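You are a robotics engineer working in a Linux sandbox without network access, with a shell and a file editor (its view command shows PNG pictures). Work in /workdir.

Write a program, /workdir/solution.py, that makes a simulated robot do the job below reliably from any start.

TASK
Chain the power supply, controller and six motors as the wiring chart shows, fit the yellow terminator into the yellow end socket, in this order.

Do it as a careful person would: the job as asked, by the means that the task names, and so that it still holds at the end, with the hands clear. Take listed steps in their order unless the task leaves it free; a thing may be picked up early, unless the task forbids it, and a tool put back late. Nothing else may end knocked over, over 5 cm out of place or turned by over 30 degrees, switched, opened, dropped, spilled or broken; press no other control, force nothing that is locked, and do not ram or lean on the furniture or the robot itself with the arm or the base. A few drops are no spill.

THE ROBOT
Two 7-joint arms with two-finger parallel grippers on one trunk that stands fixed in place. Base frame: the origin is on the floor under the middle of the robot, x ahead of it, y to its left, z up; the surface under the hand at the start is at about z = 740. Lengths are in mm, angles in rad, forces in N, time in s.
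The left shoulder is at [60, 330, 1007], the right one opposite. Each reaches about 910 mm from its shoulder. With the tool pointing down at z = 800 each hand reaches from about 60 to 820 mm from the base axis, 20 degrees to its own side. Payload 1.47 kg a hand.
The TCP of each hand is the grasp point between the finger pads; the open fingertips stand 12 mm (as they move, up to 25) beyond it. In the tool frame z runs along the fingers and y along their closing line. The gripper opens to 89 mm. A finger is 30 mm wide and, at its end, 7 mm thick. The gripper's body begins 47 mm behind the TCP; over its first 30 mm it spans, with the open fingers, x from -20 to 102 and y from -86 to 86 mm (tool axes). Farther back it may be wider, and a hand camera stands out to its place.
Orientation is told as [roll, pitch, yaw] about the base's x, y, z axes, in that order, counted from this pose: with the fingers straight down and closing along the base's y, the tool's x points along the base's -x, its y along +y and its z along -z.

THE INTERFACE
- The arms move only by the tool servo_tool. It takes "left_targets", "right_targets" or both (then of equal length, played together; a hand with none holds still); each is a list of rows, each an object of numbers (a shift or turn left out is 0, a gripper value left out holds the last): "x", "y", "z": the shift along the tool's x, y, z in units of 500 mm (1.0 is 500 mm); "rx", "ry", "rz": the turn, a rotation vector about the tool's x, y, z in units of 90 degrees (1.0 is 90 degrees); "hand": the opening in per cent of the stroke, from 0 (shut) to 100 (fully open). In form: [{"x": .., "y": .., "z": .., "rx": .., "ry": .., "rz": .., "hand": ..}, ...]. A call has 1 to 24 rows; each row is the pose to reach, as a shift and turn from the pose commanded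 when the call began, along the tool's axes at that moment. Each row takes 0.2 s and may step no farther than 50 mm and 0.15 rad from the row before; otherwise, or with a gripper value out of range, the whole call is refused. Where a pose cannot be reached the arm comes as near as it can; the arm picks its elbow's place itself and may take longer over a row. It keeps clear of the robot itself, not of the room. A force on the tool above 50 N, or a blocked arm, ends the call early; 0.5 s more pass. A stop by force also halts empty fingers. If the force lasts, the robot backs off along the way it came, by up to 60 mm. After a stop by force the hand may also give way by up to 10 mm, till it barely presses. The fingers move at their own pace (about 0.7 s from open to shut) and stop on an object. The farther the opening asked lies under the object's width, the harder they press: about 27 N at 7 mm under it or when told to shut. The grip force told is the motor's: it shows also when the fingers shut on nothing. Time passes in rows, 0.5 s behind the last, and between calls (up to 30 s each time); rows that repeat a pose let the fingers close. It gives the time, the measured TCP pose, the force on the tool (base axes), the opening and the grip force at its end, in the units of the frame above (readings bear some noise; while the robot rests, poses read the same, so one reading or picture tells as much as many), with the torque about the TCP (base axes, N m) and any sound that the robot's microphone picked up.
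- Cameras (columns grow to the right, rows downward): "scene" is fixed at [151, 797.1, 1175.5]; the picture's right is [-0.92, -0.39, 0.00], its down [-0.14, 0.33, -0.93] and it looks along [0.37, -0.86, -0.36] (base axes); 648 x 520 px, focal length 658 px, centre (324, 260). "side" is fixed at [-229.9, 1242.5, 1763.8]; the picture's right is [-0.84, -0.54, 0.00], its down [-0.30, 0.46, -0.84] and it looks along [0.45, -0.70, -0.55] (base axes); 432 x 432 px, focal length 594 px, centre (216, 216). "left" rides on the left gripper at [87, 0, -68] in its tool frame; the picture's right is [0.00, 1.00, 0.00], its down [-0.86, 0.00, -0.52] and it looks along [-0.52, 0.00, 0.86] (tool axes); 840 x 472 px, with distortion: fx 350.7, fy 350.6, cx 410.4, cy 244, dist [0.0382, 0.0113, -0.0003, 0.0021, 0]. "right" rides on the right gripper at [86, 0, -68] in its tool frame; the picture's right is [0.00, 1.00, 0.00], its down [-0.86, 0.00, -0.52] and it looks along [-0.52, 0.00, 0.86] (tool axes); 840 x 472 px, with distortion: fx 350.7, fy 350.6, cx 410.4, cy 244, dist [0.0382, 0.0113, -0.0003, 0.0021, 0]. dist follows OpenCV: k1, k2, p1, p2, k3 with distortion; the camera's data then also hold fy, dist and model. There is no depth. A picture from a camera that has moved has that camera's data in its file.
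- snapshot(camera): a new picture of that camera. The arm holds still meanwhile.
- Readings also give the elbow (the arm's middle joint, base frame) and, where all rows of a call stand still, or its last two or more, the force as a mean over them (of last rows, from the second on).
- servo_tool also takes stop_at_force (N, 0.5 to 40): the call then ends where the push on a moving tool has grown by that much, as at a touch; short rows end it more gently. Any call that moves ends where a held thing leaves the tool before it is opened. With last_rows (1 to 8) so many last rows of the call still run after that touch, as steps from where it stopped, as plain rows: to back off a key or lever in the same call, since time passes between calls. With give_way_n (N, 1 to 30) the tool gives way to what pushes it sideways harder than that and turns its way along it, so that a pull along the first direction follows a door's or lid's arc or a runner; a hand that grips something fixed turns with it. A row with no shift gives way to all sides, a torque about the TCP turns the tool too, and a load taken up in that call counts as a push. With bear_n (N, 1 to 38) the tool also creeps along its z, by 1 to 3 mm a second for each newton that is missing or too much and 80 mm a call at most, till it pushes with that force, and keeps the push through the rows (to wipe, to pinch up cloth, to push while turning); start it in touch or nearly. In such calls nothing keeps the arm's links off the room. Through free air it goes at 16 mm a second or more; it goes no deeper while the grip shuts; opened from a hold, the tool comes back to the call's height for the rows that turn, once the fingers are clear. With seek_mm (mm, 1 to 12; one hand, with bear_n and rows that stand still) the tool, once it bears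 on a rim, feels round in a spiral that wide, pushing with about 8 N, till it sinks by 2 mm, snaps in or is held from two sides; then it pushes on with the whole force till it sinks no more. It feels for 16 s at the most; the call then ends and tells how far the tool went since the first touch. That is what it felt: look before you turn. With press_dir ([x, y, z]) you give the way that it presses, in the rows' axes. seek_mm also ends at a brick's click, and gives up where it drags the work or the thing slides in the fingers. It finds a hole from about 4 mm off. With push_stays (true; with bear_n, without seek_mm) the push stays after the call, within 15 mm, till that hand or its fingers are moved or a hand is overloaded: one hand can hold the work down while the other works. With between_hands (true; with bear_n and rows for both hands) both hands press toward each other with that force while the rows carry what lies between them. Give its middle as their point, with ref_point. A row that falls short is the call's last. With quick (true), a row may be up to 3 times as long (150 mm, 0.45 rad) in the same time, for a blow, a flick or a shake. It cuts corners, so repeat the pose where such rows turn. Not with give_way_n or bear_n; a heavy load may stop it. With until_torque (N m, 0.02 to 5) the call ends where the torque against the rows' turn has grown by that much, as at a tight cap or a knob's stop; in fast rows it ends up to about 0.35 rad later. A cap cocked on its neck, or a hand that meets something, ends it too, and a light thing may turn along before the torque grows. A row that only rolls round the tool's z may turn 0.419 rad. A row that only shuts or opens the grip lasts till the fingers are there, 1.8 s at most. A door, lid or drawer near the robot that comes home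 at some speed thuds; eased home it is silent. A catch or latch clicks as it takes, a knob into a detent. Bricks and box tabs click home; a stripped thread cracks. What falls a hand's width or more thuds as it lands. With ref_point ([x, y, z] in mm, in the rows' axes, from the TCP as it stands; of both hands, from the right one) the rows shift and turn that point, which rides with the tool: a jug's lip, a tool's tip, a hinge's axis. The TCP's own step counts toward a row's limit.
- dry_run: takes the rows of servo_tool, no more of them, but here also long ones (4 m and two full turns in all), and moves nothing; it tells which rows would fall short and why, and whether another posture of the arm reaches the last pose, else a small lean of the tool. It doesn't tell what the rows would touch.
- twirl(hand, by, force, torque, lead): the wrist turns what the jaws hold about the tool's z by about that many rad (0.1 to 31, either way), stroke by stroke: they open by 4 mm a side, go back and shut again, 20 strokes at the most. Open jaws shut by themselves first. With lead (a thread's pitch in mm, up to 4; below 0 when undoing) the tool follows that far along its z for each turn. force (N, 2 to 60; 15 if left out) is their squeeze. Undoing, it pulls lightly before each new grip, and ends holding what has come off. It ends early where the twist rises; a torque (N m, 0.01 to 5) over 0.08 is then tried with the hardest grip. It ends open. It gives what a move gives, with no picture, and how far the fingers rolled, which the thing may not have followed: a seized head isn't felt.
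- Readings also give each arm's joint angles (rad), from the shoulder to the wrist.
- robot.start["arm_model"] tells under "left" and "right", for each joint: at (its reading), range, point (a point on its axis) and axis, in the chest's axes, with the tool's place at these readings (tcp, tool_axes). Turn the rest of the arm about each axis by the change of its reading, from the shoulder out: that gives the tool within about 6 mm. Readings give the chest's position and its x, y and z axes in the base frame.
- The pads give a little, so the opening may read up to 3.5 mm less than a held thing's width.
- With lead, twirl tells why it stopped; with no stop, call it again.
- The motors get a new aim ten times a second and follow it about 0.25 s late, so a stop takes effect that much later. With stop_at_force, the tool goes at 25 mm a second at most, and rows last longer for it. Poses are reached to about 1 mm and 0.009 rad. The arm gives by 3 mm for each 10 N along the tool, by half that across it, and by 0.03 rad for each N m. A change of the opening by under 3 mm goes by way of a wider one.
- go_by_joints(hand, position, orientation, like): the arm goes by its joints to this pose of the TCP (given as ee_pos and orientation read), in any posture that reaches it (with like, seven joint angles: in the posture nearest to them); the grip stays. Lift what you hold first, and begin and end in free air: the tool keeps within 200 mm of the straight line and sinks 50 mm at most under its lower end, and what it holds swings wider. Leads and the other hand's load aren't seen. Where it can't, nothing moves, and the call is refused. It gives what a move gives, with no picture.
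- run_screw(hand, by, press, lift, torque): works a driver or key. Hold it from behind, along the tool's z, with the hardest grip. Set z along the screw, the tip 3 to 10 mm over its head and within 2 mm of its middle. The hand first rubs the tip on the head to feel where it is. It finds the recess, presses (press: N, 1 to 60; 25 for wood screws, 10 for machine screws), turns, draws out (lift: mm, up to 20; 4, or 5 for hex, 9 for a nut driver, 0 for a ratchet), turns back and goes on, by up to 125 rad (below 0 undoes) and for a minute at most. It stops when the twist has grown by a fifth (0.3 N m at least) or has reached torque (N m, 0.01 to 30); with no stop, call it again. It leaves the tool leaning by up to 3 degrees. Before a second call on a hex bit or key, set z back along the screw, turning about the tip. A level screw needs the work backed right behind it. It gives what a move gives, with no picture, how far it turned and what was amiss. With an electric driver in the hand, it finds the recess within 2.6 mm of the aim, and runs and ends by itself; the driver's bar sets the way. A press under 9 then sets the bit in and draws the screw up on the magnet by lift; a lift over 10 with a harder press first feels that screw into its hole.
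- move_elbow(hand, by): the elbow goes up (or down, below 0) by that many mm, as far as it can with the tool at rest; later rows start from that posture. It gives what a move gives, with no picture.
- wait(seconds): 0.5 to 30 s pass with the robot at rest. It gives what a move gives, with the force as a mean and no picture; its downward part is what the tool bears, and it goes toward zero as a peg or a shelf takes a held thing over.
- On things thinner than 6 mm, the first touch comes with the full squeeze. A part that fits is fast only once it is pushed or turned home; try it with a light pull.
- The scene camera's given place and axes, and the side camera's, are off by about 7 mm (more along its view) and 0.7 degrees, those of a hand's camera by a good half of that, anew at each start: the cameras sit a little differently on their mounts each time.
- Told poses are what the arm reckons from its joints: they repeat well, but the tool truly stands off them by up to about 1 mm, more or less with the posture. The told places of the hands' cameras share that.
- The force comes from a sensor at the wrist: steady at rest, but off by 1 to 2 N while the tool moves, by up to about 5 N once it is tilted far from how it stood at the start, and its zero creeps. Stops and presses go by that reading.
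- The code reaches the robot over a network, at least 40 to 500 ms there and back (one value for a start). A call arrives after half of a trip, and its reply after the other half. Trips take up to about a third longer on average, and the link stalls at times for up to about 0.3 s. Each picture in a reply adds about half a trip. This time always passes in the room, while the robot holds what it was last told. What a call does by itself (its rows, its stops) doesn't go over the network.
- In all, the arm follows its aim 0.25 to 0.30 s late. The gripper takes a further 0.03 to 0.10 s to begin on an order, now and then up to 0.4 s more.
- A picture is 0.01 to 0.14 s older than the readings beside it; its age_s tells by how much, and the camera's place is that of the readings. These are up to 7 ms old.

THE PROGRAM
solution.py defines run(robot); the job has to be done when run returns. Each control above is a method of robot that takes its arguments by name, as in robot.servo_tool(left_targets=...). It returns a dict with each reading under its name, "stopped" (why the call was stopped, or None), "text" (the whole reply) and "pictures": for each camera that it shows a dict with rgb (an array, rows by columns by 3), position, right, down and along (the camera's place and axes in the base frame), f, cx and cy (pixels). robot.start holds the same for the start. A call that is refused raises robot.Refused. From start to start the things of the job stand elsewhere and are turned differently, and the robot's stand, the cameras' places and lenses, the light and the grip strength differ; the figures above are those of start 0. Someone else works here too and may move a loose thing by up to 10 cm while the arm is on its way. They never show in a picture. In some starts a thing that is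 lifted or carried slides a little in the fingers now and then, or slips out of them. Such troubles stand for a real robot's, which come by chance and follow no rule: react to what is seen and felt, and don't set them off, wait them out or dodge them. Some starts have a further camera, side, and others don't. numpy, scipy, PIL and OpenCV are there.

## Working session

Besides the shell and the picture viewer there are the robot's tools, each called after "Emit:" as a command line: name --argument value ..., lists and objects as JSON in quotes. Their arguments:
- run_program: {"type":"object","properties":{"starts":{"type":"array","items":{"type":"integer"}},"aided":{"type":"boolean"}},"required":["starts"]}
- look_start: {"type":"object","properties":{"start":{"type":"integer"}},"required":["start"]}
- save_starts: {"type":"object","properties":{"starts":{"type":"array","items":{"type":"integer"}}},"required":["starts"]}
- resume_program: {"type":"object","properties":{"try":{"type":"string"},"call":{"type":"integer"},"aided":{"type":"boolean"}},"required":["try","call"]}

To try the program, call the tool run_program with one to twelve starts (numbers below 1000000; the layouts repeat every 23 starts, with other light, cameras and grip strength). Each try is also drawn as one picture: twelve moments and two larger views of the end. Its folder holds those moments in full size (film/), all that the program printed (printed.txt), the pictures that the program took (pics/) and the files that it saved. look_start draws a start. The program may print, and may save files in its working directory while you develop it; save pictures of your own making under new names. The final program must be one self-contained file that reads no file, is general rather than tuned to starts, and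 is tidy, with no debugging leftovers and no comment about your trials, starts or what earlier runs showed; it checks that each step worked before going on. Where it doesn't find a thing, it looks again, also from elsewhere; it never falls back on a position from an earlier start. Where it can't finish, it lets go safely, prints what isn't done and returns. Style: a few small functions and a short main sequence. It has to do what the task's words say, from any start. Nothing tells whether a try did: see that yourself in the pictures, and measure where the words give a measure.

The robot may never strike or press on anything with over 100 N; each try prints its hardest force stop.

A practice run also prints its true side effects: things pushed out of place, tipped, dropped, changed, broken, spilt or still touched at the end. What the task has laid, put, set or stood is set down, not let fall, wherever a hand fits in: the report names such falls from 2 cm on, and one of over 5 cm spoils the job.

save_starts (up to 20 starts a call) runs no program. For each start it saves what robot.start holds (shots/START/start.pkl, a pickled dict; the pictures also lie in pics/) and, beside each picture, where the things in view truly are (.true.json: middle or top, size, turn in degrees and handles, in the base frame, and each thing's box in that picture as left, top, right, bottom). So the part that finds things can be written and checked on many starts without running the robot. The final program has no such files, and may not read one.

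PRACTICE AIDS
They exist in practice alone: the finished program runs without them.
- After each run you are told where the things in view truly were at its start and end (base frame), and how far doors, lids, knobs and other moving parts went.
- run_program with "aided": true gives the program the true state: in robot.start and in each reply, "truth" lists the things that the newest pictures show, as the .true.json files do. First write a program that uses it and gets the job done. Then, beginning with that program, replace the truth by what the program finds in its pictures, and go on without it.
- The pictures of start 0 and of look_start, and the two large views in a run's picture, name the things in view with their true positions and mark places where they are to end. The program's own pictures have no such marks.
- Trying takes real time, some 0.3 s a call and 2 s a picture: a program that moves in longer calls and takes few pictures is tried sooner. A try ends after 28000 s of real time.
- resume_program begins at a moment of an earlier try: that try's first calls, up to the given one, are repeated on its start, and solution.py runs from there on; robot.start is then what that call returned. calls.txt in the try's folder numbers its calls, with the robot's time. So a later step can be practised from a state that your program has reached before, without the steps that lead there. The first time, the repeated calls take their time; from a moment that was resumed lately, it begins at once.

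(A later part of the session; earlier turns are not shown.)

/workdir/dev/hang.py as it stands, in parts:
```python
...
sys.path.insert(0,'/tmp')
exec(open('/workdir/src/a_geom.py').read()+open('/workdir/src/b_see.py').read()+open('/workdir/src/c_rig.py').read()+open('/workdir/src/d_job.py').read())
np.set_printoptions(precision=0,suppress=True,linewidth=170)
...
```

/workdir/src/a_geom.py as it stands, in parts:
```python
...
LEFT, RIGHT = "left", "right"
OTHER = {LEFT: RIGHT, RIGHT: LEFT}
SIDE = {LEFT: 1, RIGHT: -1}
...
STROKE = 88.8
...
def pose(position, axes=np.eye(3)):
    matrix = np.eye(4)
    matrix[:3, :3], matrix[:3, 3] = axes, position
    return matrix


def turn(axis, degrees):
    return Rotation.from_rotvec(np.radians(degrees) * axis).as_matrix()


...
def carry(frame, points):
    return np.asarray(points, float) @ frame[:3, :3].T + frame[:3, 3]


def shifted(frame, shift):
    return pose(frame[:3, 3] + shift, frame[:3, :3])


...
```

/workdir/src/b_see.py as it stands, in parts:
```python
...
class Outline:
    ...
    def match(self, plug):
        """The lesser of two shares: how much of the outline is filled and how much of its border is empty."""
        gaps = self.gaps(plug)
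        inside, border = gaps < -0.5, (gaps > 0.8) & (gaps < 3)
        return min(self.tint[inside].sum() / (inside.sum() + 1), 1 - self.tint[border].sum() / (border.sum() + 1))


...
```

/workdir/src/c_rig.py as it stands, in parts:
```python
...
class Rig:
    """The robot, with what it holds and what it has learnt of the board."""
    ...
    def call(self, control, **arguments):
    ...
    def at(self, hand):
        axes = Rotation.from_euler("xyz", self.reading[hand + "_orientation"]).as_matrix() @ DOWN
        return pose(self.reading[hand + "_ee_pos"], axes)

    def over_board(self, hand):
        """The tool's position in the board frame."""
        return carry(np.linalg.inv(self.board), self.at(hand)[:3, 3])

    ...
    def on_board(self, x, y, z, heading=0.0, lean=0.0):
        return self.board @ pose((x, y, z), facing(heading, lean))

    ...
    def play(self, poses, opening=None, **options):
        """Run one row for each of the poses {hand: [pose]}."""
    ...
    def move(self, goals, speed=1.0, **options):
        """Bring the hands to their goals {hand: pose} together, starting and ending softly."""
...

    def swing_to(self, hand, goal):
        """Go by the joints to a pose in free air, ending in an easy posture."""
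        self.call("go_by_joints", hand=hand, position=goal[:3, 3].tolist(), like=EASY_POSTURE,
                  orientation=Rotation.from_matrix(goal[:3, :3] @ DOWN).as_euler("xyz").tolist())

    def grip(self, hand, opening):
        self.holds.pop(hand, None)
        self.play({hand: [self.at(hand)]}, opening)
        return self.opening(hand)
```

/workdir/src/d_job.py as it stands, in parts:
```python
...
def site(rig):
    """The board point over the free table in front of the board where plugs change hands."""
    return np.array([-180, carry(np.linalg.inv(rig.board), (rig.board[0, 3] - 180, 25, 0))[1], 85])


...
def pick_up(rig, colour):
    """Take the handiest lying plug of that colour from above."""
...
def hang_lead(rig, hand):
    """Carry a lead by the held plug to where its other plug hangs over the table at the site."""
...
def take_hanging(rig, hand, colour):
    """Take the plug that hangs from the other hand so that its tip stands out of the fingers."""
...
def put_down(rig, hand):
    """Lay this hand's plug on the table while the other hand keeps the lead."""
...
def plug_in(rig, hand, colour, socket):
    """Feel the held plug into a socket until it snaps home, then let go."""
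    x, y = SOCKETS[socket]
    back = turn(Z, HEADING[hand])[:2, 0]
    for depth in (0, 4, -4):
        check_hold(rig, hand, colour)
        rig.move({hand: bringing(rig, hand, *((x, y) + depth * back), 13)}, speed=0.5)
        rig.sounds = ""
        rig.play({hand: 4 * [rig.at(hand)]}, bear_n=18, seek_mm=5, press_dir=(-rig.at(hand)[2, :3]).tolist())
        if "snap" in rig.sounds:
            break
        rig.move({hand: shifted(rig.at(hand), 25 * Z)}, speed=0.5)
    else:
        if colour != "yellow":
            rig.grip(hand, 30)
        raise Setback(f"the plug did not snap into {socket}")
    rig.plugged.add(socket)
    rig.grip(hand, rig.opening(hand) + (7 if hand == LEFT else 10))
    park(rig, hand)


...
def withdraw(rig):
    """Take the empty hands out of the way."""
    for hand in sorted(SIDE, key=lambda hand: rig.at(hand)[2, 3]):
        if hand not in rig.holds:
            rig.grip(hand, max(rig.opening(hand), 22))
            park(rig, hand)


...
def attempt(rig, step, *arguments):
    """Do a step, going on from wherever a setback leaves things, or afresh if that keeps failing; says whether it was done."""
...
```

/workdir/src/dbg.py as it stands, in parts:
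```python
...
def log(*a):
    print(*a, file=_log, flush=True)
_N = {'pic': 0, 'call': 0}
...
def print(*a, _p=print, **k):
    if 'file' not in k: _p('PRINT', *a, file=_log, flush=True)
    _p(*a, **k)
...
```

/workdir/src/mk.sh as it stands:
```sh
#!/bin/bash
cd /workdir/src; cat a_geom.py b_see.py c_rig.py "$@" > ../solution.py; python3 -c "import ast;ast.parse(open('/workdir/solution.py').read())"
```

```bash
cd /workdir/src; cat > e10.py <<'E'

def run(robot):
    np.set_printoptions(precision=2, suppress=True, linewidth=170)
    rig = Rig(robot)
    def show(tag):
        r = rig.reading
        print(tag, round(r['time_s'],1), np.array(r['left_ee_pos']), np.array(r['left_orientation']), 'F', np.array(r['left_contact_force']), 'q', np.array(r['left_joint angles']), 'elb', np.array(r['left_elbow']), (r.get('stopped') or '')[:60])
    show('start')
    rig.call('move_elbow', hand=LEFT, by=-25); show('elbow')
    rig.play({LEFT: 4 * [rig.at(LEFT)]}, bear_n=18, seek_mm=5, press_dir=(-rig.at(LEFT)[2, :3]).tolist()); show('seek'); print(rig.sounds)
    rig.grip(LEFT, 19)
    rig.move({LEFT: rig.at(LEFT) @ pose(-55 * Z)}, 0.5); show('back')
E
./mk.sh e10.py; grep -A4 "plug_in left red" ../runs/01[5-8]_start{12,19}/log.txt | grep "servo" | cut -c1-150
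```

```text
../runs/015_start12/log.txt-  #78 t172 servo l (333,181,829) w12.2 F1 q 0.1 -0.5 0.4 3.0 -1.5 0.1 -1.2  
../runs/017_start12/log.txt-  #79 t174 servo l (334,181,831) w12.5 F1 q -0.0 -0.5 0.5 3.0 -1.4 0.1 -1.2  
../runs/017_start12/log.txt-  #135 t301 servo l (334,180,830) w12.2 F1 q 0.3 -0.4 0.2 3.0 -1.5 0.2 -1.2  
../runs/017_start12/log.txt-  #136 t305 servo l (333,182,816) w12.2 F2 q 0.3 -0.4 0.2 3.0 -1.7 0.2 -1.0 stopped in row 4 (left hand): it sank and bear
../runs/015_start19/log.txt-  #77 t181 servo l (381,232,831) w12.0 F1 q 0.5 -0.3 -0.4 2.9 -2.1 0.3 -1.0  
../runs/015_start19/log.txt-  #78 t185 servo l (382,232,816) w12.0 F1 q 0.6 -0.3 -0.4 2.9 -2.3 0.3 -0.7 stopped in row 4 (left hand): it sank and bear
../runs/018_start19/log.txt-  #134 t305 servo l (381,233,831) w12.0 F0 q 0.2 -0.3 -0.0 2.9 -2.2 0.2 -0.8  
../runs/018_start19/log.txt-  #135 t310 servo l (378,232,816) w12.0 F1 q 0.3 -0.3 -0.1 2.9 -2.3 0.3 -0.6 stopped in row 4 (left hand): it sank and bea
```

Emit:
resume_program --try "019_start12" --call 149

```text
start 12: the program ran to its end; ended at 359 s after 5 calls; force stops 0; side effects: none; picture: runs/021_start12/film.png
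truly, at the start (base frame, mm): red lead middle [495.0, 408.0, 743.0]; red plug middle [383.0, 420.0, 746.0], turned -96.0 degrees; red plug middle [607.0, 395.0, 746.0], turned -96.0 degrees; blue lead middle [465.0, 355.0, 743.0]; blue plug middle [354.0, 370.0, 746.0], turned -98.0 degrees; blue plug middle [575.0, 339.0, 746.0], turned -98.0 degrees; blue lead middle [457.0, 305.0, 743.0]; blue plug middle [349.0, 329.0, 746.0], turned -102.0 degrees; blue plug middle [566.0, 281.0, 746.0], turned -102.0 degrees; blue lead middle [374.0, 300.0, 743.0]; blue plug middle [274.0, 349.0, 746.0], turned -116.0 degrees; blue plug middle [474.0, 251.0, 746.0], turned -116.0 degrees; blue lead middle [384.0, -189.0, 743.0]; blue plug middle [272.0, -188.0, 746.0], turned -91.0 degrees; blue plug middle [495.0, -192.0, 746.0], turned -91.0 degrees; blue lead middle [352.0, -281.0, 743.0]
truly, at the end (base frame, mm): red lead middle [389.0, 192.0, 815.0]; red plug middle [346.0, 182.0, 793.0], turned -180.0 degrees; red plug middle [437.0, 182.0, 793.0], turned -180.0 degrees; blue lead middle [465.0, 355.0, 743.0]; blue plug middle [354.0, 370.0, 746.0], turned -98.0 degrees; blue plug middle [575.0, 339.0, 746.0], turned -98.0 degrees; blue lead middle [457.0, 305.0, 743.0]; blue plug middle [349.0, 329.0, 746.0], turned -102.0 degrees; blue plug middle [566.0, 281.0, 746.0], turned -102.0 degrees; blue lead middle [374.0, 300.0, 743.0]; blue plug middle [274.0, 349.0, 746.0], turned -116.0 degrees; blue plug middle [474.0, 251.0, 746.0], turned -116.0 degrees; blue lead middle [384.0, -189.0, 743.0]; blue plug middle [272.0, -188.0, 746.0], turned -91.0 degrees; blue plug middle [495.0, -192.0, 746.0], turned -91.0 degrees; blue lead middle [352.0, -281.0, 743.0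]
start 347.9 [335.2 181.4 833.1] [ 0.   -0.44  0.  ] F [ 0.5  0.1 -0.3] q [ 0.44 -0.46  0.04  3.03 -0.8   0.25 -1.91] elb [ -16.1  362.9 1293. ] 
elbow 349.6 [335.6 181.8 833. ] [ 0.   -0.44  0.  ] F [ 0.1  0.2 -0.2] q [ 1.2  -0.58 -0.78  2.96 -1.32  0.59 -1.57] elb [  46.9  465.  1271.9] 
seek 354.4 [336.2 182.1 817.5] [-0.01 -0.44  0.01] F [ 0.9 -0.1  0.8] q [ 1.19 -0.48 -0.8   2.96 -1.42  0.5  -1.47] elb [  56.   441.  1283.1] stopped in row 4 (left hand): it sank and bears again, or is
heard: snap
back 358.9 [312.4 182.2 867. ] [-0.   -0.44  0.01] F [ 0.6 -0.3 -0.3] q [ 0.76 -0.74 -0.19  3.07 -0.76  0.56 -1.93] elb [ -48.9  448.  1257.8]
```

Emit:
resume_program --try "015_start12" --call 78

```text
start 12: the program ran to its end; ended at 182 s after 4 calls; force stops 0; side effects: none; picture: runs/022_start12/film.png
truly, at the start (base frame, mm): red lead middle [495.0, 408.0, 743.0]; red plug middle [383.0, 420.0, 746.0], turned -96.0 degrees; red plug middle [607.0, 395.0, 746.0], turned -96.0 degrees; blue lead middle [465.0, 355.0, 743.0]; blue plug middle [354.0, 370.0, 746.0], turned -98.0 degrees; blue plug middle [575.0, 339.0, 746.0], turned -98.0 degrees; blue lead middle [457.0, 305.0, 743.0]; blue plug middle [349.0, 329.0, 746.0], turned -102.0 degrees; blue plug middle [566.0, 281.0, 746.0], turned -102.0 degrees; blue lead middle [374.0, 300.0, 743.0]; blue plug middle [274.0, 349.0, 746.0], turned -116.0 degrees; blue plug middle [474.0, 251.0, 746.0], turned -116.0 degrees; blue lead middle [384.0, -189.0, 743.0]; blue plug middle [272.0, -188.0, 746.0], turned -91.0 degrees; blue plug middle [495.0, -192.0, 746.0], turned -91.0 degrees; blue lead middle [352.0, -281.0, 743.0]
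truly, at the end (base frame, mm): red lead middle [399.0, 201.0, 836.0]; red plug middle [347.0, 182.0, 793.0], turned -179.0 degrees; red plug middle [437.0, 181.0, 793.0], turned -179.0 degrees; blue lead middle [465.0, 355.0, 743.0]; blue plug middle [354.0, 370.0, 746.0], turned -98.0 degrees; blue plug middle [575.0, 339.0, 746.0], turned -98.0 degrees; blue lead middle [457.0, 305.0, 743.0]; blue plug middle [349.0, 329.0, 746.0], turned -102.0 degrees; blue plug middle [566.0, 281.0, 746.0], turned -102.0 degrees; blue lead middle [374.0, 300.0, 743.0]; blue plug middle [274.0, 349.0, 746.0], turned -116.0 degrees; blue plug middle [474.0, 251.0, 746.0], turned -116.0 degrees; blue lead middle [384.0, -189.0, 743.0]; blue plug middle [272.0, -188.0, 746.0], turned -91.0 degrees; blue plug middle [495.0, -192.0, 746.0], turned -91.0 degrees; blue lead middle [352.0, -281.0, 743.0]
start 172.3 [332.9 181.3 829.4] [ 0.   -0.63 -0.  ] F [ 0.7  0.  -0.4] q [ 0.1  -0.47  0.38  3.02 -1.52  0.12 -1.17] elb [ -31.1  319.9 1290. ] 
elbow 174.3 [333.4 181.3 829.7] [ 0.   -0.63 -0.  ] F [ 0.6  0.2 -0.7] q [ 1.26 -0.62 -0.79  3.02 -1.69  0.68 -1.21] elb [  52.9  474.  1266.9] 
seek 178.8 [332.1 182.  814.5] [-0.01 -0.64  0.01] F [0.8 0.2 0.2] q [ 1.29 -0.53 -0.81  3.02 -1.81  0.65 -1.05] elb [  65.   451.9 1277.9] stopped in row 4 (left hand): it sank and bears again, or is
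heard: snap
back 182.3 [299.4 182.4 858. ] [-0.01 -0.64  0.01] F [ 0.9  0.  -0.3] q [ 1.2  -0.93 -0.56  3.15 -1.4   0.85 -1.39] elb [  11.1  534.  1219.1]
```

```bash
cd /workdir; python3 - <<'E'
import re,glob,collections
# wrist bend (joint 6) at all seeks and near-contact moves in recent runs
out=collections.defaultdict(list)
for f in sorted(glob.glob('runs/01[5-9]*/log.txt')):
    step=None
    for l in open(f):
        if l.startswith('>>'): step=' '.join(l.split()[1:3])
        for m in re.finditer(r' ([lr]) \(([-\d,]+)\) w[\d.]+ F(\d+) q ((?:-?[\d.]+ ){6}-?[\d.]+)',l):
            q=list(map(float,m[4].split()))
            if q[5]<0.25: out[(step,m[1])].append((f[5:16],m[2],q[5]))
for k,v in out.items(): print(k,len(v),v[:4])
E
```

```text
('put_down left', 'l') 42 [('015_start12', '257,114,791', 0.2), ('015_start12', '256,115,777', 0.2), ('015_start12', '256,115,777', 0.2), ('015_start12', '257,116,791', 0.2)]
('plug_in left', 'l') 37 [('015_start12', '333,181,829', 0.1), ('015_start12', '334,182,829', 0.1), ('015_start12', '332,182,815', 0.2), ('015_start12', '332,182,815', 0.2)]
('put_down right', 'r') 14 [('015_start12', '257,-101,791', 0.1), ('015_start12', '256,-101,778', 0.1), ('015_start12', '256,-101,778', 0.1), ('015_start12', '256,-101,792', 0.2)]
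('take_hanging right', 'r') 14 [('015_start12', '254,-24,818', 0.2), ('015_start12', '256,5,818', 0.2), ('015_start12', '256,5,818', 0.2), ('015_start15', '256,-26,822', 0.2)]
('put_down left', 'r') 6 [('015_start12', '256,-31,818', 0.2), ('015_start12', '256,-31,818', 0.2), ('015_start15', '257,-31,818', 0.2), ('015_start15', '258,-31,818', 0.2)]
('pick_up yellow', 'r') 21 [('015_start12', '386,-221,836', 0.2), ('015_start12', '386,-218,836', 0.2), ('015_start12', '386,-219,835', 0.2), ('015_start19', '437,-168,836', -0.1)]
('take_hanging left', 'l') 13 [('015_start17', '434,80,872', 0.2), ('015_start19', '296,30,818', 0.2), ('015_start19', '296,30,818', 0.2), ('015_start5/', '384,81,874', 0.2)]
('take_hanging right', 'l') 9 [('015_start17', '524,72,942', 0.1), ('015_start17', '521,69,943', 0.2), ('015_start17', '521,66,945', 0.2), ('015_start17', '511,56,940', 0.2)]
('hang_lead left', 'l') 10 [('015_start17', '523,72,943', 0.1), ('015_start17', '521,68,942', 0.2), ('015_start17', '521,66,943', 0.2), ('015_start17', '511,58,942', 0.2)]
('plug_in right', 'l') 5 [('015_start19', '362,232,854', 0.2), ('015_start19', '364,198,854', 0.1), ('015_start5/', '513,131,853', 0.2), ('018_start17', '565,47,854', 0.1)]
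('take_lying right', 'r') 11 [('016_start15', '387,-380,836', -0.2), ('016_start15', '388,-400,836', -1.6), ('016_start15', '388,-399,791', -1.5), ('016_start15', '387,-399,766', -1.5)]
('terminate 6', 'r') 20 [('016_start15', '388,-432,825', -1.3), ('016_start15', '388,-432,825', -1.3), ('016_start15', '401,-428,830', -1.7), ('016_start15', '401,-428,830', -1.7)]
('let_go #79', 'r') 9 [('016_start15', '390,-433,782', -1.5), ('016_start15', '390,-433,782', -1.5), ('016_start15', '390,-433,782', -1.5), ('016_start15', '390,-436,836', -1.6)]
('take_trailing right', 'l') 8 [('016_start17', '497,70,819', 0.2), ('016_start17', '495,70,818', 0.2), ('016_start17', '495,70,819', 0.2), ('016_start17', '496,70,817', 0.2)]
('put_down right', 'l') 5 [('016_start17', '496,35,818', 0.2), ('016_start17', '495,34,817', 0.2), ('016_start17', '495,34,819', 0.2), ('016_start17', '496,36,817', 0.2)]
('withdraw #1156', 'l') 1 [('016_start17', '501,10,833', 0.2)]
('set_down left', 'l') 9 [('017_start12', '258,115,791', 0.2), ('017_start12', '256,115,777', 0.2), ('017_start12', '256,115,777', 0.2), ('017_start15', '256,114,792', 0.2)]
('withdraw #82', 'l') 1 [('017_start12', '334,181,830', 0.1)]
('bend_straight right', 'r') 30 [('018_start12', '250,-20,865', -0.0), ('018_start12', '252,-16,864', -0.0), ('018_start12', '252,-15,864', -0.0), ('018_start12', '253,-16,864', -0.0)]
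('withdraw #120', 'r') 1 [('018_start12', '250,-20,865', -0.0)]
('withdraw #143', 'r') 1 [('018_start12', '252,-15,864', -0.0)]
('withdraw #172', 'r') 1 [('018_start12', '253,-16,862', -0.0)]
('withdraw #110', 'r') 2 [('018_start15', '254,4,852', 0.1), ('018_start15', '250,-4,865', 0.2)]
('withdraw #112', 'r') 1 [('018_start15', '251,-4,865', 0.2)]
('withdraw #141', 'r') 1 [('018_start15', '258,4,850', 0.1)]
```

```bash
cd /workdir/src; cp d_job.py d_job_v5.py; python3 - <<'E'
s=open('d_job.py').read()
s=s.replace('''        rig.sounds = ""
        rig.play({hand: 4''','''        rig.bend_wrist(hand)
        rig.sounds = ""
        rig.play({hand: 4''')
open('d_job.py','w').write(s)
s=open('c_rig.py').read()
s=s.replace('''    def swing_to(''','''    def bend_wrist(self, hand):
        """Swing the elbow outward if the wrist is nearly straight, where the arm cannot press steadily."""
        if abs(self.reading[hand + "_joint angles"][5]) < 0.4:
            self.call("move_elbow", hand=hand, by=-25)

    def swing_to(''')
open('c_rig.py','w').write(s)
E
cat > x_drop.py <<'E'

def leads(rig):
    out = {}
    for cam in ('scene', 'left'):
        for t in rig.robot.snapshot(camera=cam).get('truth') or []:
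            if 'plug' in t['name']: out[tuple(t['centre'])] = carry(np.linalg.inv(rig.board), t['centre'])
    return out
class Drop(Exception): pass
def _run(robot):
    rig = Rig(robot); _N['limit'] = 600
    attempt(rig, survey)
    move = Rig.move
    for i in range(12):
        try:
            pick_up(rig, 'blue'); hand, = rig.holds
            if i % 3 == 2:
                hang_lead(rig, hand); take_hanging(rig, OTHER[hand], 'blue'); put_down(rig, hand); hand = OTHER[hand]
            n = [0]
            def counted(self, *a, **k):
                move(self, *a, **k); n[0] += 1
                if n[0] == 2 and i % 3 == 0: raise Drop()
            Rig.move = counted
            try: hang_lead(rig, hand)
            except Drop: pass
            finally: Rig.move = move
            at = rig.over_board(hand)
            rig.grip(hand, 40); rig.call('wait', seconds=1.5)
            withdraw(rig); rig.move({LEFT: rig.on_board(-180, at[1], 290, 0, -15)}, opening=STROKE)
            near = [p.round().astype(int).tolist() for p in leads(rig).values() if p[0] < -100 and abs(p[1] - at[1]) < 260 or p[2] > -30 or p[2] < -50]
            log('DROP', i % 3, hand, at.round(), near)
            rig.picks.clear(); rig.picks.append(np.zeros(3))
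        except Setback as e:
            log('SETB', e); attempt(rig, let_go)
E
./mk.sh d_job.py dbg.py x_drop.py
```

```text
(no output)
```

Emit:
run_program --starts '[0,3,5,6,12,15]' --aided true

```text
start 0: the program ran to its end; ended at 601 s after 323 calls; force stops 0; side effects: bus lead3 b on the floor; bus lead6 a on the floor; bus lead6 b on the floor; bus lead1 b is still touched; picture: runs/023_start0/film.png
truly, at the start (base frame, mm): red lead middle [529.0, 323.0, 743.0]; red plug middle [417.0, 313.0, 746.0], turned -85.0 degrees; red plug middle [641.0, 333.0, 746.0], turned -85.0 degrees; blue lead middle [383.0, 193.0, 743.0]; blue plug middle [286.0, 248.0, 746.0], turned -120.0 degrees; blue plug middle [478.0, 134.0, 746.0], turned -124.0 degrees; blue lead middle [526.0, 259.0, 743.0]; blue plug middle [419.0, 225.0, 746.0], turned -73.0 degrees; blue plug middle [632.0, 291.0, 746.0], turned -73.0 degrees; blue lead middle [477.0, 160.0, 743.0]; blue plug middle [369.0, 179.0, 746.0], turned -110.0 degrees; blue plug middle [588.0, 164.0, 746.0], turned -82.0 degrees; blue lead middle [520.0, -308.0, 743.0]; blue plug middle [411.0, -285.0, 746.0], turned -100.0 degrees; blue plug middle [630.0, -329.0, 746.0], turned -97.0 degrees; blue lead middle [531.0, -311.0, 744.0]
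truly, at the end (base frame, mm): red lead middle [529.0, 323.0, 743.0]; red plug middle [417.0, 313.0, 746.0], turned -85.0 degrees; red plug middle [641.0, 333.0, 746.0], turned -85.0 degrees; blue lead middle [312.0, -17.0, 749.0]; blue plug middle [361.0, 19.0, 756.0], turned -69.0 degrees; blue plug middle [266.0, 51.0, 748.0], turned -99.0 degrees; blue lead middle [526.0, 259.0, 743.0]; blue plug middle [419.0, 225.0, 746.0], turned -73.0 degrees; blue plug middle [632.0, 291.0, 746.0], turned -73.0 degrees; blue lead middle [259.0, 1.0, 34.0]; blue plug middle [164.0, 37.0, 55.0], turned -93.0 degrees; blue plug middle [290.0, -72.0, 10.0], turned -39.0 degrees; blue lead middle [520.0, -308.0, 743.0]; blue plug middle [411.0, -285.0, 746.0], turned -100.0 degrees; blue plug middle [630.0, -329.0, 746.0], turned -97.0 degrees; blue lead middle [531.0, -311.0, 744.0]
ABORT dev time limit

start 3: the program ran to its end; ended at 601 s after 327 calls; force stops 0; side effects: bus lead1 a on the floor; bus lead1 b on the floor; bus lead2 a on the floor; bus lead3 a on the floor; bus lead3 b on the floor; bus lead4 a on the floor; picture: runs/023_start3/film.png
truly, at the start (base frame, mm): red lead middle [482.0, 391.0, 743.0]; red plug middle [384.0, 336.0, 746.0], turned -61.0 degrees; red plug middle [580.0, 445.0, 746.0], turned -61.0 degrees; blue lead middle [611.0, 406.0, 743.0]; blue plug middle [504.0, 378.0, 746.0], turned -75.0 degrees; blue plug middle [719.0, 434.0, 746.0], turned -75.0 degrees; blue lead middle [592.0, 332.0, 743.0]; blue plug middle [481.0, 331.0, 746.0], turned -90.0 degrees; blue plug middle [704.0, 334.0, 746.0], turned -89.0 degrees; blue lead middle [460.0, 305.0, 744.0]; blue plug middle [353.0, 273.0, 746.0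], turned -74.0 degrees; blue plug middle [565.0, 344.0, 746.0], turned -64.0 degrees; blue lead middle [505.0, -177.0, 743.0]; blue plug middle [394.0, -182.0, 746.0], turned -88.0 degrees; blue plug middle [617.0, -174.0, 746.0], turned -88.0 degrees; blue lead middle [554.0, -243.0, 743.0]
truly, at the end (base frame, mm): red lead middle [482.0, 391.0, 743.0]; red plug middle [384.0, 336.0, 746.0], turned -61.0 degrees; red plug middle [580.0, 445.0, 746.0], turned -61.0 degrees; blue lead middle [300.0, 101.0, 13.0]; blue plug middle [239.0, 191.0, 8.0], turned -117.0 degrees; blue plug middle [296.0, 14.0, 12.0], turned 177.0 degrees; blue lead middle [238.0, 72.0, 39.0]; blue plug middle [335.0, 29.0, 10.0], turned 63.0 degrees; blue plug middle [141.0, 121.0, 52.0], turned 58.0 degrees; blue lead middle [308.0, -30.0, 12.0]; blue plug middle [410.0, -23.0, 9.0], turned -2.0 degrees; blue plug middle [227.0, -94.0, 8.0], turned -175.0 degrees; blue lead middle [256.0, -33.0, 38.0]; blue plug middle [347.0, -18.0, 8.0], turned -8.0 degrees; blue plug middle [195.0, -114.0, 55.0], turned -29.0 degrees; blue lead middle [183.0, -189.0, 10.0]
ABORT dev time limit

start 5: the program ran to its end; ended at 601 s after 285 calls; force stops 0; side effects: bus lead2 a on the floor; bus lead2 b on the floor; bus lead3 a on the floor; bus lead3 b on the floor; bus lead4 a on the floor; bus lead4 b on the floor; picture: runs/023_start5/film.png
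truly, at the start (base frame, mm): red lead middle [610.0, 415.0, 743.0]; red plug middle [498.0, 403.0, 746.0], turned -84.0 degrees; red plug middle [722.0, 425.0, 746.0], turned -84.0 degrees; blue lead middle [682.0, 347.0, 743.0]; blue plug middle [571.0, 339.0, 746.0], turned -86.0 degrees; blue plug middle [793.0, 355.0, 746.0], turned -86.0 degrees; blue lead middle [579.0, 264.0, 743.0]; blue plug middle [468.0, 278.0, 746.0], turned -97.0 degrees; blue plug middle [690.0, 249.0, 746.0], turned -97.0 degrees; blue lead middle [581.0, 186.0, 743.0]; blue plug middle [470.0, 171.0, 746.0], turned -82.0 degrees; blue plug middle [691.0, 201.0, 746.0], turned -82.0 degrees; blue lead middle [685.0, -294.0, 743.0]; blue plug middle [581.0, -256.0, 746.0], turned -110.0 degrees; blue plug middle [790.0, -332.0, 746.0], turned -110.0 degrees; blue lead middle [550.0, -312.0, 743.0]
truly, at the end (base frame, mm): red lead middle [610.0, 415.0, 743.0]; red plug middle [498.0, 403.0, 746.0], turned -84.0 degrees; red plug middle [722.0, 425.0, 746.0], turned -84.0 degrees; blue lead middle [465.0, 32.0, 827.0]; blue plug middle [457.0, -14.0, 794.0], turned 179.0 degrees; blue plug middle [458.0, 97.0, 758.0], turned 139.0 degrees; blue lead middle [367.0, 132.0, 4.0]; blue plug middle [419.0, 34.0, 7.0], turned 27.0 degrees; blue plug middle [315.0, 231.0, 6.0], turned 29.0 degrees; blue lead middle [388.0, -6.0, 4.0]; blue plug middle [498.0, -19.0, 8.0], turned 88.0 degrees; blue plug middle [281.0, 22.0, 6.0], turned 74.0 degrees; blue lead middle [343.0, -166.0, 8.0]; blue plug middle [382.0, -63.0, 7.0], turned -18.0 degrees; blue plug middle [302.0, -270.0, 6.0], turned -19.0 degrees; blue lead middle [318.0, -210.0, 4.0]
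ABORT dev time limit

start 6: the program ran to its end; ended at 601 s after 292 calls; force stops 0; side effects: bus lead4 a on the floor; bus lead4 b on the floor; bus lead3 is still touched; picture: runs/023_start6/film.png
truly, at the start (base frame, mm): red lead middle [500.0, 427.0, 743.0]; red plug middle [389.0, 409.0, 746.0], turned -81.0 degrees; red plug middle [611.0, 444.0, 746.0], turned -81.0 degrees; blue lead middle [625.0, 412.0, 743.0]; blue plug middle [516.0, 389.0, 746.0], turned -79.0 degrees; blue plug middle [734.0, 433.0, 746.0], turned -79.0 degrees; blue lead middle [614.0, 315.0, 743.0]; blue plug middle [517.0, 260.0, 746.0], turned -60.0 degrees; blue plug middle [716.0, 359.0, 746.0], turned -71.0 degrees; blue lead middle [532.0, 284.0, 743.0]; blue plug middle [432.0, 335.0, 746.0], turned -116.0 degrees; blue plug middle [630.0, 232.0, 746.0], turned -117.0 degrees; blue lead middle [680.0, -179.0, 743.0]; blue plug middle [573.0, -210.0, 746.0], turned -74.0 degrees; blue plug middle [787.0, -150.0, 746.0], turned -74.0 degrees; blue lead middle [572.0, -257.0, 744.0]
truly, at the end (base frame, mm): red lead middle [500.0, 427.0, 743.0]; red plug middle [389.0, 409.0, 746.0], turned -83.0 degrees; red plug middle [611.0, 444.0, 746.0], turned -81.0 degrees; blue lead middle [625.0, 412.0, 743.0]; blue plug middle [516.0, 389.0, 746.0], turned -79.0 degrees; blue plug middle [734.0, 433.0, 746.0], turned -79.0 degrees; blue lead middle [344.0, 97.0, 745.0]; blue plug middle [374.0, -8.0, 748.0], turned 113.0 degrees; blue plug middle [370.0, 183.0, 748.0], turned -167.0 degrees; blue lead middle [166.0, 32.0, 87.0]; blue plug middle [163.0, -43.0, 61.0], turned 3.0 degrees; blue plug middle [170.0, 19.0, 54.0], turned -35.0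 degrees; blue lead middle [373.0, 30.0, 7.0]; blue plug middle [340.0, 124.0, 8.0], turned -167.0 degrees; blue plug middle [464.0, -10.0, 8.0], turned -147.0 degrees; blue lead middle [153.0, 62.0, 51.0]
ABORT dev time limit

start 12: the program ran to its end; ended at 604 s after 294 calls; force stops 0; side effects: bus lead5 b is still touched; picture: runs/023_start12/film.png
truly, at the start (base frame, mm): red lead middle [495.0, 408.0, 743.0]; red plug middle [383.0, 420.0, 746.0], turned -96.0 degrees; red plug middle [607.0, 395.0, 746.0], turned -96.0 degrees; blue lead middle [465.0, 355.0, 743.0]; blue plug middle [354.0, 370.0, 746.0], turned -98.0 degrees; blue plug middle [575.0, 339.0, 746.0], turned -98.0 degrees; blue lead middle [457.0, 305.0, 743.0]; blue plug middle [349.0, 329.0, 746.0], turned -102.0 degrees; blue plug middle [566.0, 281.0, 746.0], turned -102.0 degrees; blue lead middle [374.0, 300.0, 743.0]; blue plug middle [274.0, 349.0, 746.0], turned -116.0 degrees; blue plug middle [474.0, 251.0, 746.0], turned -116.0 degrees; blue lead middle [384.0, -189.0, 743.0]; blue plug middle [272.0, -188.0, 746.0], turned -91.0 degrees; blue plug middle [495.0, -192.0, 746.0], turned -91.0 degrees; blue lead middle [352.0, -281.0, 743.0]
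truly, at the end (base frame, mm): red lead middle [495.0, 408.0, 743.0]; red plug middle [383.0, 420.0, 746.0], turned -96.0 degrees; red plug middle [607.0, 395.0, 746.0], turned -96.0 degrees; blue lead middle [465.0, 355.0, 743.0]; blue plug middle [354.0, 370.0, 746.0], turned -98.0 degrees; blue plug middle [575.0, 339.0, 746.0], turned -98.0 degrees; blue lead middle [457.0, 305.0, 743.0]; blue plug middle [349.0, 329.0, 746.0], turned -102.0 degrees; blue plug middle [566.0, 281.0, 746.0], turned -102.0 degrees; blue lead middle [374.0, 300.0, 743.0]; blue plug middle [274.0, 349.0, 746.0], turned -116.0 degrees; blue plug middle [474.0, 251.0, 746.0], turned -116.0 degrees; blue lead middle [167.0, 17.0, 52.0]; blue plug middle [175.0, 96.0, 55.0], turned -75.0 degrees; blue plug middle [224.0, -74.0, 56.0], turned -135.0 degrees; blue lead middle [267.0, 33.0, 987.0]
ABORT dev time limit

start 15: the program ran to its end; ended at 603 s after 294 calls; force stops 0; side effects: bus lead3 b on the floor; bus lead6 a on the floor; bus lead6 b on the floor; bus lead2 a is still touched; bus lead2 b is still touched; picture: runs/023_start15/film.png
truly, at the start (base frame, mm): red lead middle [477.0, 302.0, 743.0]; red plug middle [371.0, 266.0, 746.0], turned -72.0 degrees; red plug middle [584.0, 336.0, 746.0], turned -72.0 degrees; blue lead middle [337.0, 227.0, 743.0]; blue plug middle [226.0, 216.0, 746.0], turned -84.0 degrees; blue plug middle [448.0, 237.0, 746.0], turned -84.0 degrees; blue lead middle [431.0, 180.0, 743.0]; blue plug middle [321.0, 160.0, 746.0], turned -80.0 degrees; blue plug middle [541.0, 199.0, 746.0], turned -80.0 degrees; blue lead middle [511.0, 143.0, 743.0]; blue plug middle [404.0, 113.0, 746.0], turned -74.0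 degrees; blue plug middle [618.0, 173.0, 746.0], turned -74.0 degrees; blue lead middle [506.0, -373.0, 743.0]; blue plug middle [401.0, -337.0, 746.0], turned -109.0 degrees; blue plug middle [612.0, -409.0, 746.0], turned -109.0 degrees; blue lead middle [451.0, -436.0, 743.0]
truly, at the end (base frame, mm): red lead middle [477.0, 302.0, 743.0]; red plug middle [371.0, 266.0, 746.0], turned -72.0 degrees; red plug middle [584.0, 336.0, 746.0], turned -72.0 degrees; blue lead middle [337.0, 227.0, 743.0]; blue plug middle [226.0, 216.0, 746.0], turned -84.0 degrees; blue plug middle [448.0, 237.0, 746.0], turned -84.0 degrees; blue lead middle [239.0, 29.0, 956.0]; blue plug middle [258.0, 104.0, 973.0], turned 91.0 degrees; blue plug middle [257.0, -19.0, 879.0], turned -180.0 degrees; blue lead middle [267.0, 39.0, 26.0]; blue plug middle [192.0, 33.0, 57.0], turned 16.0 degrees; blue plug middle [257.0, 118.0, 9.0], turned 35.0 degrees; blue lead middle [506.0, -373.0, 743.0]; blue plug middle [401.0, -337.0, 746.0], turned -109.0 degrees; blue plug middle [612.0, -409.0, 746.0], turned -109.0 degrees; blue lead middle [451.0, -436.0, 743.0]
ABORT dev time limit
```

```bash
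cd /workdir; for s in 0 3 5 6 12 15; do echo $s; grep "^DROP\|^SETB " runs/023_start$s/log.txt | cut -c1-200; done
```

```text
0
SETB a move fell short
SETB a move was cut short: stopped in row 3 (left hand): the force on the tool changed by as much as was asked; the commanded pose now lies on the row's line, as far along as the tool got
DROP 2 right [-180. -108.  265.] [[-173, -57, -31], [-164, -143, -39]]
DROP 0 left [-179.    3.  306.] [[-202, 166, -39], [-201, 108, -37]]
DROP 1 left [-180.    2.  306.] [[-202, 166, -39], [-229, -34, -37], [-145, -34, -33]]
DROP 2 right [-180. -107.  265.] [[-248, 17, -37], [-161, -118, -37]]
DROP 0 left [-180.    1.  306.] [[-202, 166, -39], [-62, -61, -26], [-157, 49, -36]]
DROP 1 left [-180.    2.  306.] [[-202, 166, -39], [-322, -44, -730], [-196, -155, -775]]
DROP 2 right [-180. -108.  265.] [[-229, -189, -35], [-183, -78, -34], [-323, -46, -730], [-197, -155, -775]]
DROP 0 left [-180.    2.  306.] [[-230, -69, -37], [-388, -106, -37], [-323, -47, -730], [-197, -155, -775]]
DROP 1 left [-180.    2.  306.] [[-126, -64, -29], [-222, -32, -37], [-323, -47, -730], [-197, -155, -775]]
3
DROP 0 right [-181. -465.  260.] [[-143, -364, -39]]
DROP 1 right [-180. -216.  306.] [[-188, -201, -775], [-342, -293, -730]]
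DROP 2 left [-192. -110.  242.] [[-184, 91, -39], [-187, -201, -775], [-343, -293, -730], [-343, -293, -731]]
DROP 0 left [-179.   91.  260.] [[-152, 154, -39], [-222, 201, -38], [-145, -8, -39], [-187, -201, -775], [-343, -292, -730]]
DROP 1 left [-180.  -96.  305.] [[-152, 154, -39], [-129, -205, -776], [-310, -274, -777], [-194, -197, -776], [-342, -293, -730]]
DROP 2 right [-180. -206.  265.] [[-129, -205, -776], [-310, -274, -777], [-193, -197, -776], [-343, -293, -730]]
DROP 0 left [-180.  -97.  306.] [[-152, 154, -39], [-129, -205, -776], [-310, -274, -777], [-194, -197, -776], [-341, -296, -730]]
DROP 1 left [-181.  -97.  307.] [[-152, 154, -39], [-205, -149, -774], [-399, -58, -733], [-127, -205, -776], [-310, -275, -777], [-192, -200, -776], [-341, -296, -730]]
DROP 2 right [-180. -207.  264.] [[-298, 10, -777], [-241, -167, -773], [-202, -152, -775], [-396, -60, -733], [-127, -205, -776], [-310, -275, -777], [-190, -200, -777], [-342, -295, -730]]
SETB no blue plug was found
5
SETB a move fell short
DROP 1 left [-180.  -46.  307.] [[-168, 147, -39], [-139, -134, -777], [-358, -109, -779]]
DROP 2 left [-191.  -60.  244.] [[-168, 147, -39], [-139, -134, -777], [-358, -109, -779]]
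SETB a move fell short
DROP 1 left [-180.  -47.  306.] [[-168, 147, -39], [-139, -134, -777], [-358, -109, -779], [-254, -194, -778], [-335, -401, -779]]
DROP 2 right [-180. -156.  265.] [[-138, -150, -777], [-355, -109, -779], [-254, -194, -778], [-335, -401, -779]]
DROP 0 left [-180.  148.  260.] [[-137, 272, -39], [-217, -97, -778], [-321, 100, -779], [-138, -150, -777], [-355, -109, -779], [-254, -194, -778], [-335, -401, -779]]
DROP 1 left [-180.  -46.  306.] [[-179, -189, -37], [-222, -62, -37], [-217, -97, -778], [-321, 100, -779], [-138, -150, -777], [-355, -109, -779], [-254, -194, -778], [-335, -401, -779]]
6
DROP 0 right [-180. -432.  260.] []
DROP 1 right [-181. -218.  307.] []
DROP 2 left [-193. -114.  242.] []
DROP 0 right [-180. -395.  260.] [[-197, -524, -39], [-171, -303, -39]]
DROP 1 left [-181.  -98.  306.] [[-155, 152, -39], [-247, -59, -777], [-122, -193, -777]]
DROP 2 right [-180. -207.  265.] [[-167, -93, -37], [-154, -254, -37], [-247, -59, -777], [-122, -193, -777]]
DROP 0 left [-180.  -98.  306.] [[-139, -223, -35], [-250, -270, -37], [-247, -59, -777], [-122, -193, -777]]
DROP 1 left [-180.  -98.  307.] [[-423, -226, -724], [-417, -163, -731], [-247, -59, -777], [-122, -193, -777]]
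DROP 2 right [-180. -208.  266.] [[-120, -98, -29], [-202, -217, -37], [-423, -226, -724], [-417, -164, -731], [-247, -59, -777], [-122, -193, -777]]
DROP 0 left [-180.  -98.  306.] [[-212, -191, -37], [-217, 0, -37], [-423, -226, -724], [-416, -164, -731], [-247, -59, -777], [-122, -193, -777]]
12
DROP 0 right [-180. -369.  260.] [[-204, -496, -35], [-159, -281, -39]]
DROP 1 left [-180.  -96.  305.] [[-175, -195, -37], [-275, -84, -37]]
DROP 2 right [-180. -207.  265.] [[-190, -241, -36], [-152, -110, -36]]
DROP 0 left [-180. -237.  259.] [[-158, -179, -36], [-211, -351, -36]]
DROP 1 left [-181.  -96.  306.] [[-228, -95, -730], [-212, -252, -730]]
DROP 2 left [-192. -112.  241.] [[-244, -91, -730], [-211, -254, -730]]
SETB a move fell short
DROP 1 right [-181. -216.  306.] [[-259, -87, -730], [-212, -256, -729]]
15
SETB a move fell short
DROP 1 left [-180.   54.  306.] [[-211, 185, -39], [-264, 64, -40], [-140, -14, -37]]
DROP 2 right [-180.  -57.  265.] [[-211, 185, -39], [-263, 102, -56], [-221, -64, -35]]
DROP 0 left [-180.  -65.  260.] [[-211, 185, -39], [-140, -103, -29], [-331, -70, -37]]
DROP 1 left [-180.   54.  307.] [[-211, 185, -39], [-142, -102, -29], [-330, -70, -37], [-243, 6, -728], [-182, 85, -775]]
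DROP 2 right [-180.  -56.  264.] [[-211, 185, -39], [-250, -137, -37], [-176, -5, -32], [-243, 5, -729], [-181, 85, -776], [-243, 5, -728]]
DROP 0 left [-180.   54.  306.] [[-211, 185, -39], [-206, 4, -37], [-306, -120, -32], [-244, 3, -728], [-181, 86, -776]]
DROP 1 left [-180.   53.  306.] [[-211, 185, -39], [-136, 72, -35], [-216, 31, -32], [-244, 3, -729], [-181, 86, -776], [-244, 3, -728]]
```

```bash
cd /workdir; python3 - <<'E'
import re,glob
for f in sorted(glob.glob('runs/0[12][0-9]*/log.txt')):
    L=open(f).read().split('\n'); step=None; tg={}; t=0; fault=-9; ngrips=0; w={'l':88,'r':88}; first=None
    for i,l in enumerate(L):
        if l.startswith('>>'): step=l[3:]; si=0
        if l.startswith('FAULT'): fault=i
        m=re.match(r'  #\d+ t(\d+)',l)
        if m:
            t=int(m[1])
            for k in re.finditer(r' ([lr]) \(([-\d,]+)\) w([\d.]+)',l):
                h,nw=k[1],float(k[3])
                if w[h]>20 and 10<nw<19: tg[h]=(t,k[2],step); ngrips+=1
                if 10<w[h]<19 and nw<9 and i-fault>3: print(f[5:16],'t',t,h,'in',step,'at',k[2],'w',nw,'| gripped',tg.get(h),'n',ngrips)
                w[h]=nw
    if t>300: print('    ',f[5:16],t,ngrips)
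E
for s in 0 5 15; do grep -B4 -m1 "^SETB a move fell" runs/023_start$s/log.txt | cut -c1-250; done
```

```text
     011_start17 382 0
015_start0/ t 129 r in bring_to_sockets 24V OUT #61 at 488,18,957 w 2.5 | gripped (92, '304,11,816', 'take_hanging right red #34') n 3
     015_start12 1359 27
     015_start15 1369 27
     015_start17 498 5
015_start19 t 950 r in put_down left #430 at 307,-30,818 w 2.4 | gripped (945, '302,10,821', 'take_hanging right blue #421') n 20
     015_start19 1494 28
     015_start5/ 1381 28
     016_start17 2881 39
     017_start12 320 5
     017_start15 331 5
     017_start17 524 8
     017_start19 522 7
017_start4/ t 255 r in hang_lead right #118 at 297,-247,919 w 0.0 | gripped (252, '297,-248,772', 'take_lying right blue #112') n 4
017_start4/ t 512 l in bring_to_sockets 2 OUT #235 at 354,-92,945 w 0.0 | gripped (464, '295,35,823', 'take_hanging left blue #205') n 10
     017_start4/ 523 10
     017_start5/ 521 7
     018_start12 370 4
018_start15 t 122 r in put_down left #48 at 256,-34,817 w 2.8 | gripped (118, '258,10,856', 'take_hanging right red #39') n 2
     018_start15 314 4
     018_start19 331 5
     018_start4/ 480 10
     018_start5/ 481 5
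     019_start12 370 5
     019_start15 399 6
     019_start17 522 7
     019_start19 392 5
     019_start4/ 364 4
     019_start5/ 385 5
     023_start0/ 601 14
     023_start12 603 11
     023_start15 603 12
     023_start3/ 600 12
     023_start5/ 601 12
     023_start6/ 600 13
  #39 t86 servo l (401,400,1080) w88.8 F0 q -0.7 -0.5 0.4 2.1 0.2 1.5 -0.4  
  #40 t90 servo l (353,-26,1079) w88.8 F0 q -0.6 -0.6 1.2 1.9 0.5 1.4 0.5  
  #41 t92 move_ l (352,-26,1079) w88.8 F0 q 0.0 -0.2 0.8 1.9 0.1 1.3 0.8  
  #42 t94 servo l (324,-282,1075) w88.8 F0 q 1.1 0.9 0.7 0.4 -0.8 1.8 1.3  ['(row 10: the arm is stretched; short by 38.0 mm and 0.017 rad)']
SETB a move fell short
  #42 t98 go_by r (400,-400,1080) w40.0 F0 q -0.1 -0.4 -0.1 2.1 -0.0 1.4 -0.2  
  #43 t99 servo l (400,400,1079) w88.8 F0 q 0.0 -0.5 -0.2 2.1 -0.1 1.4 -0.1  
  #44 t103 servo l (429,39,1076) w88.8 F0 q 0.3 -0.1 0.4 1.9 -0.0 1.3 0.7  
  #45 t106 servo l (449,-229,1077) w88.8 F1 q 0.9 0.9 0.4 0.4 -0.5 1.7 1.1  ['(row 10: the arm is stretched; short by 23.0 mm and 0.0 rad)']
SETB a move fell short
  #43 t108 go_by r (401,-400,1080) w39.9 F0 q -0.1 -0.4 -0.1 2.1 -0.0 1.4 -0.2  
  #44 t109 servo l (400,400,1080) w88.9 F0 q -0.3 -0.5 0.1 2.1 0.0 1.4 -0.2  
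  #45 t113 servo l (331,-50,1080) w88.9 F0 q -0.3 -0.3 1.1 1.8 0.1 1.3 0.8  
  #46 t116 servo l (290,-293,1076) w88.9 F0 q -1.7 -1.0 2.3 0.4 0.5 1.8 1.1  ['(row 9: the arm is stretched; short by 4.0 mm and 0.0 rad)']
SETB a move fell short
```

```bash
cd /workdir/src; cat > x_drop.py <<'E'

def leads(rig):
    out = {}
    for cam in ('left', 'right'):
        for t in rig.robot.snapshot(camera=cam).get('truth') or []:
            if 'plug' in t['name']: out[tuple(t['centre'])] = carry(np.linalg.inv(rig.board), t['centre'])
    return out
def _run(robot):
    global hanging_pose
    rig = Rig(robot); _N['limit'] = 620
    attempt(rig, survey)
    plain = hanging_pose; floor = 0; before = []
    for i in range(20):
        v = (i + int(rig.board[1, 3] // 50)) % 3
        def varied(rig, hand):
            p = shifted(plain(rig, hand), (-75, -75, -115)[v] * Z); s = carry(rig.board, site(rig))
            return pose(s, turn(Z, -25 * SIDE[hand] * (v == 1))) @ shifted(p, -s)
        hanging_pose = varied
        try:
            pick_up(rig, 'blue'); hand, = rig.holds
            hang_lead(rig, hand)
            at = rig.over_board(hand)
            rig.grip(hand, 24); rig.call('wait', seconds=1.0)
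            rig.move({hand: shifted(rig.at(hand), 100 * Z)})
            rig.move({hand: rig.on_board(*site(rig)[:2], 330, 0, -15)}, opening=STROKE)
            now = [p - site(rig) * (0, 1, 0) for p in leads(rig).values() if (p[0] < -40 and abs(p[1] - site(rig)[1]) < 200 or p[2] > -30) and p[2] > -300]
            near = [p.round().astype(int).tolist() for p in now if all(np.linalg.norm(p - q) > 8 for q in before)]
            log('DROP', v, hand, near, 'THUD' if 'thud' in rig.sounds else ''); before = now; rig.sounds = ''
            withdraw(rig)
            rig.picks.clear(); rig.picks.append(np.zeros(3))
        except Setback as e:
            log('SETB', e); attempt(rig, let_go)
            if 'found' in str(e): break
E
./mk.sh d_job.py dbg.py x_drop.py
```

```text
(no output)
```

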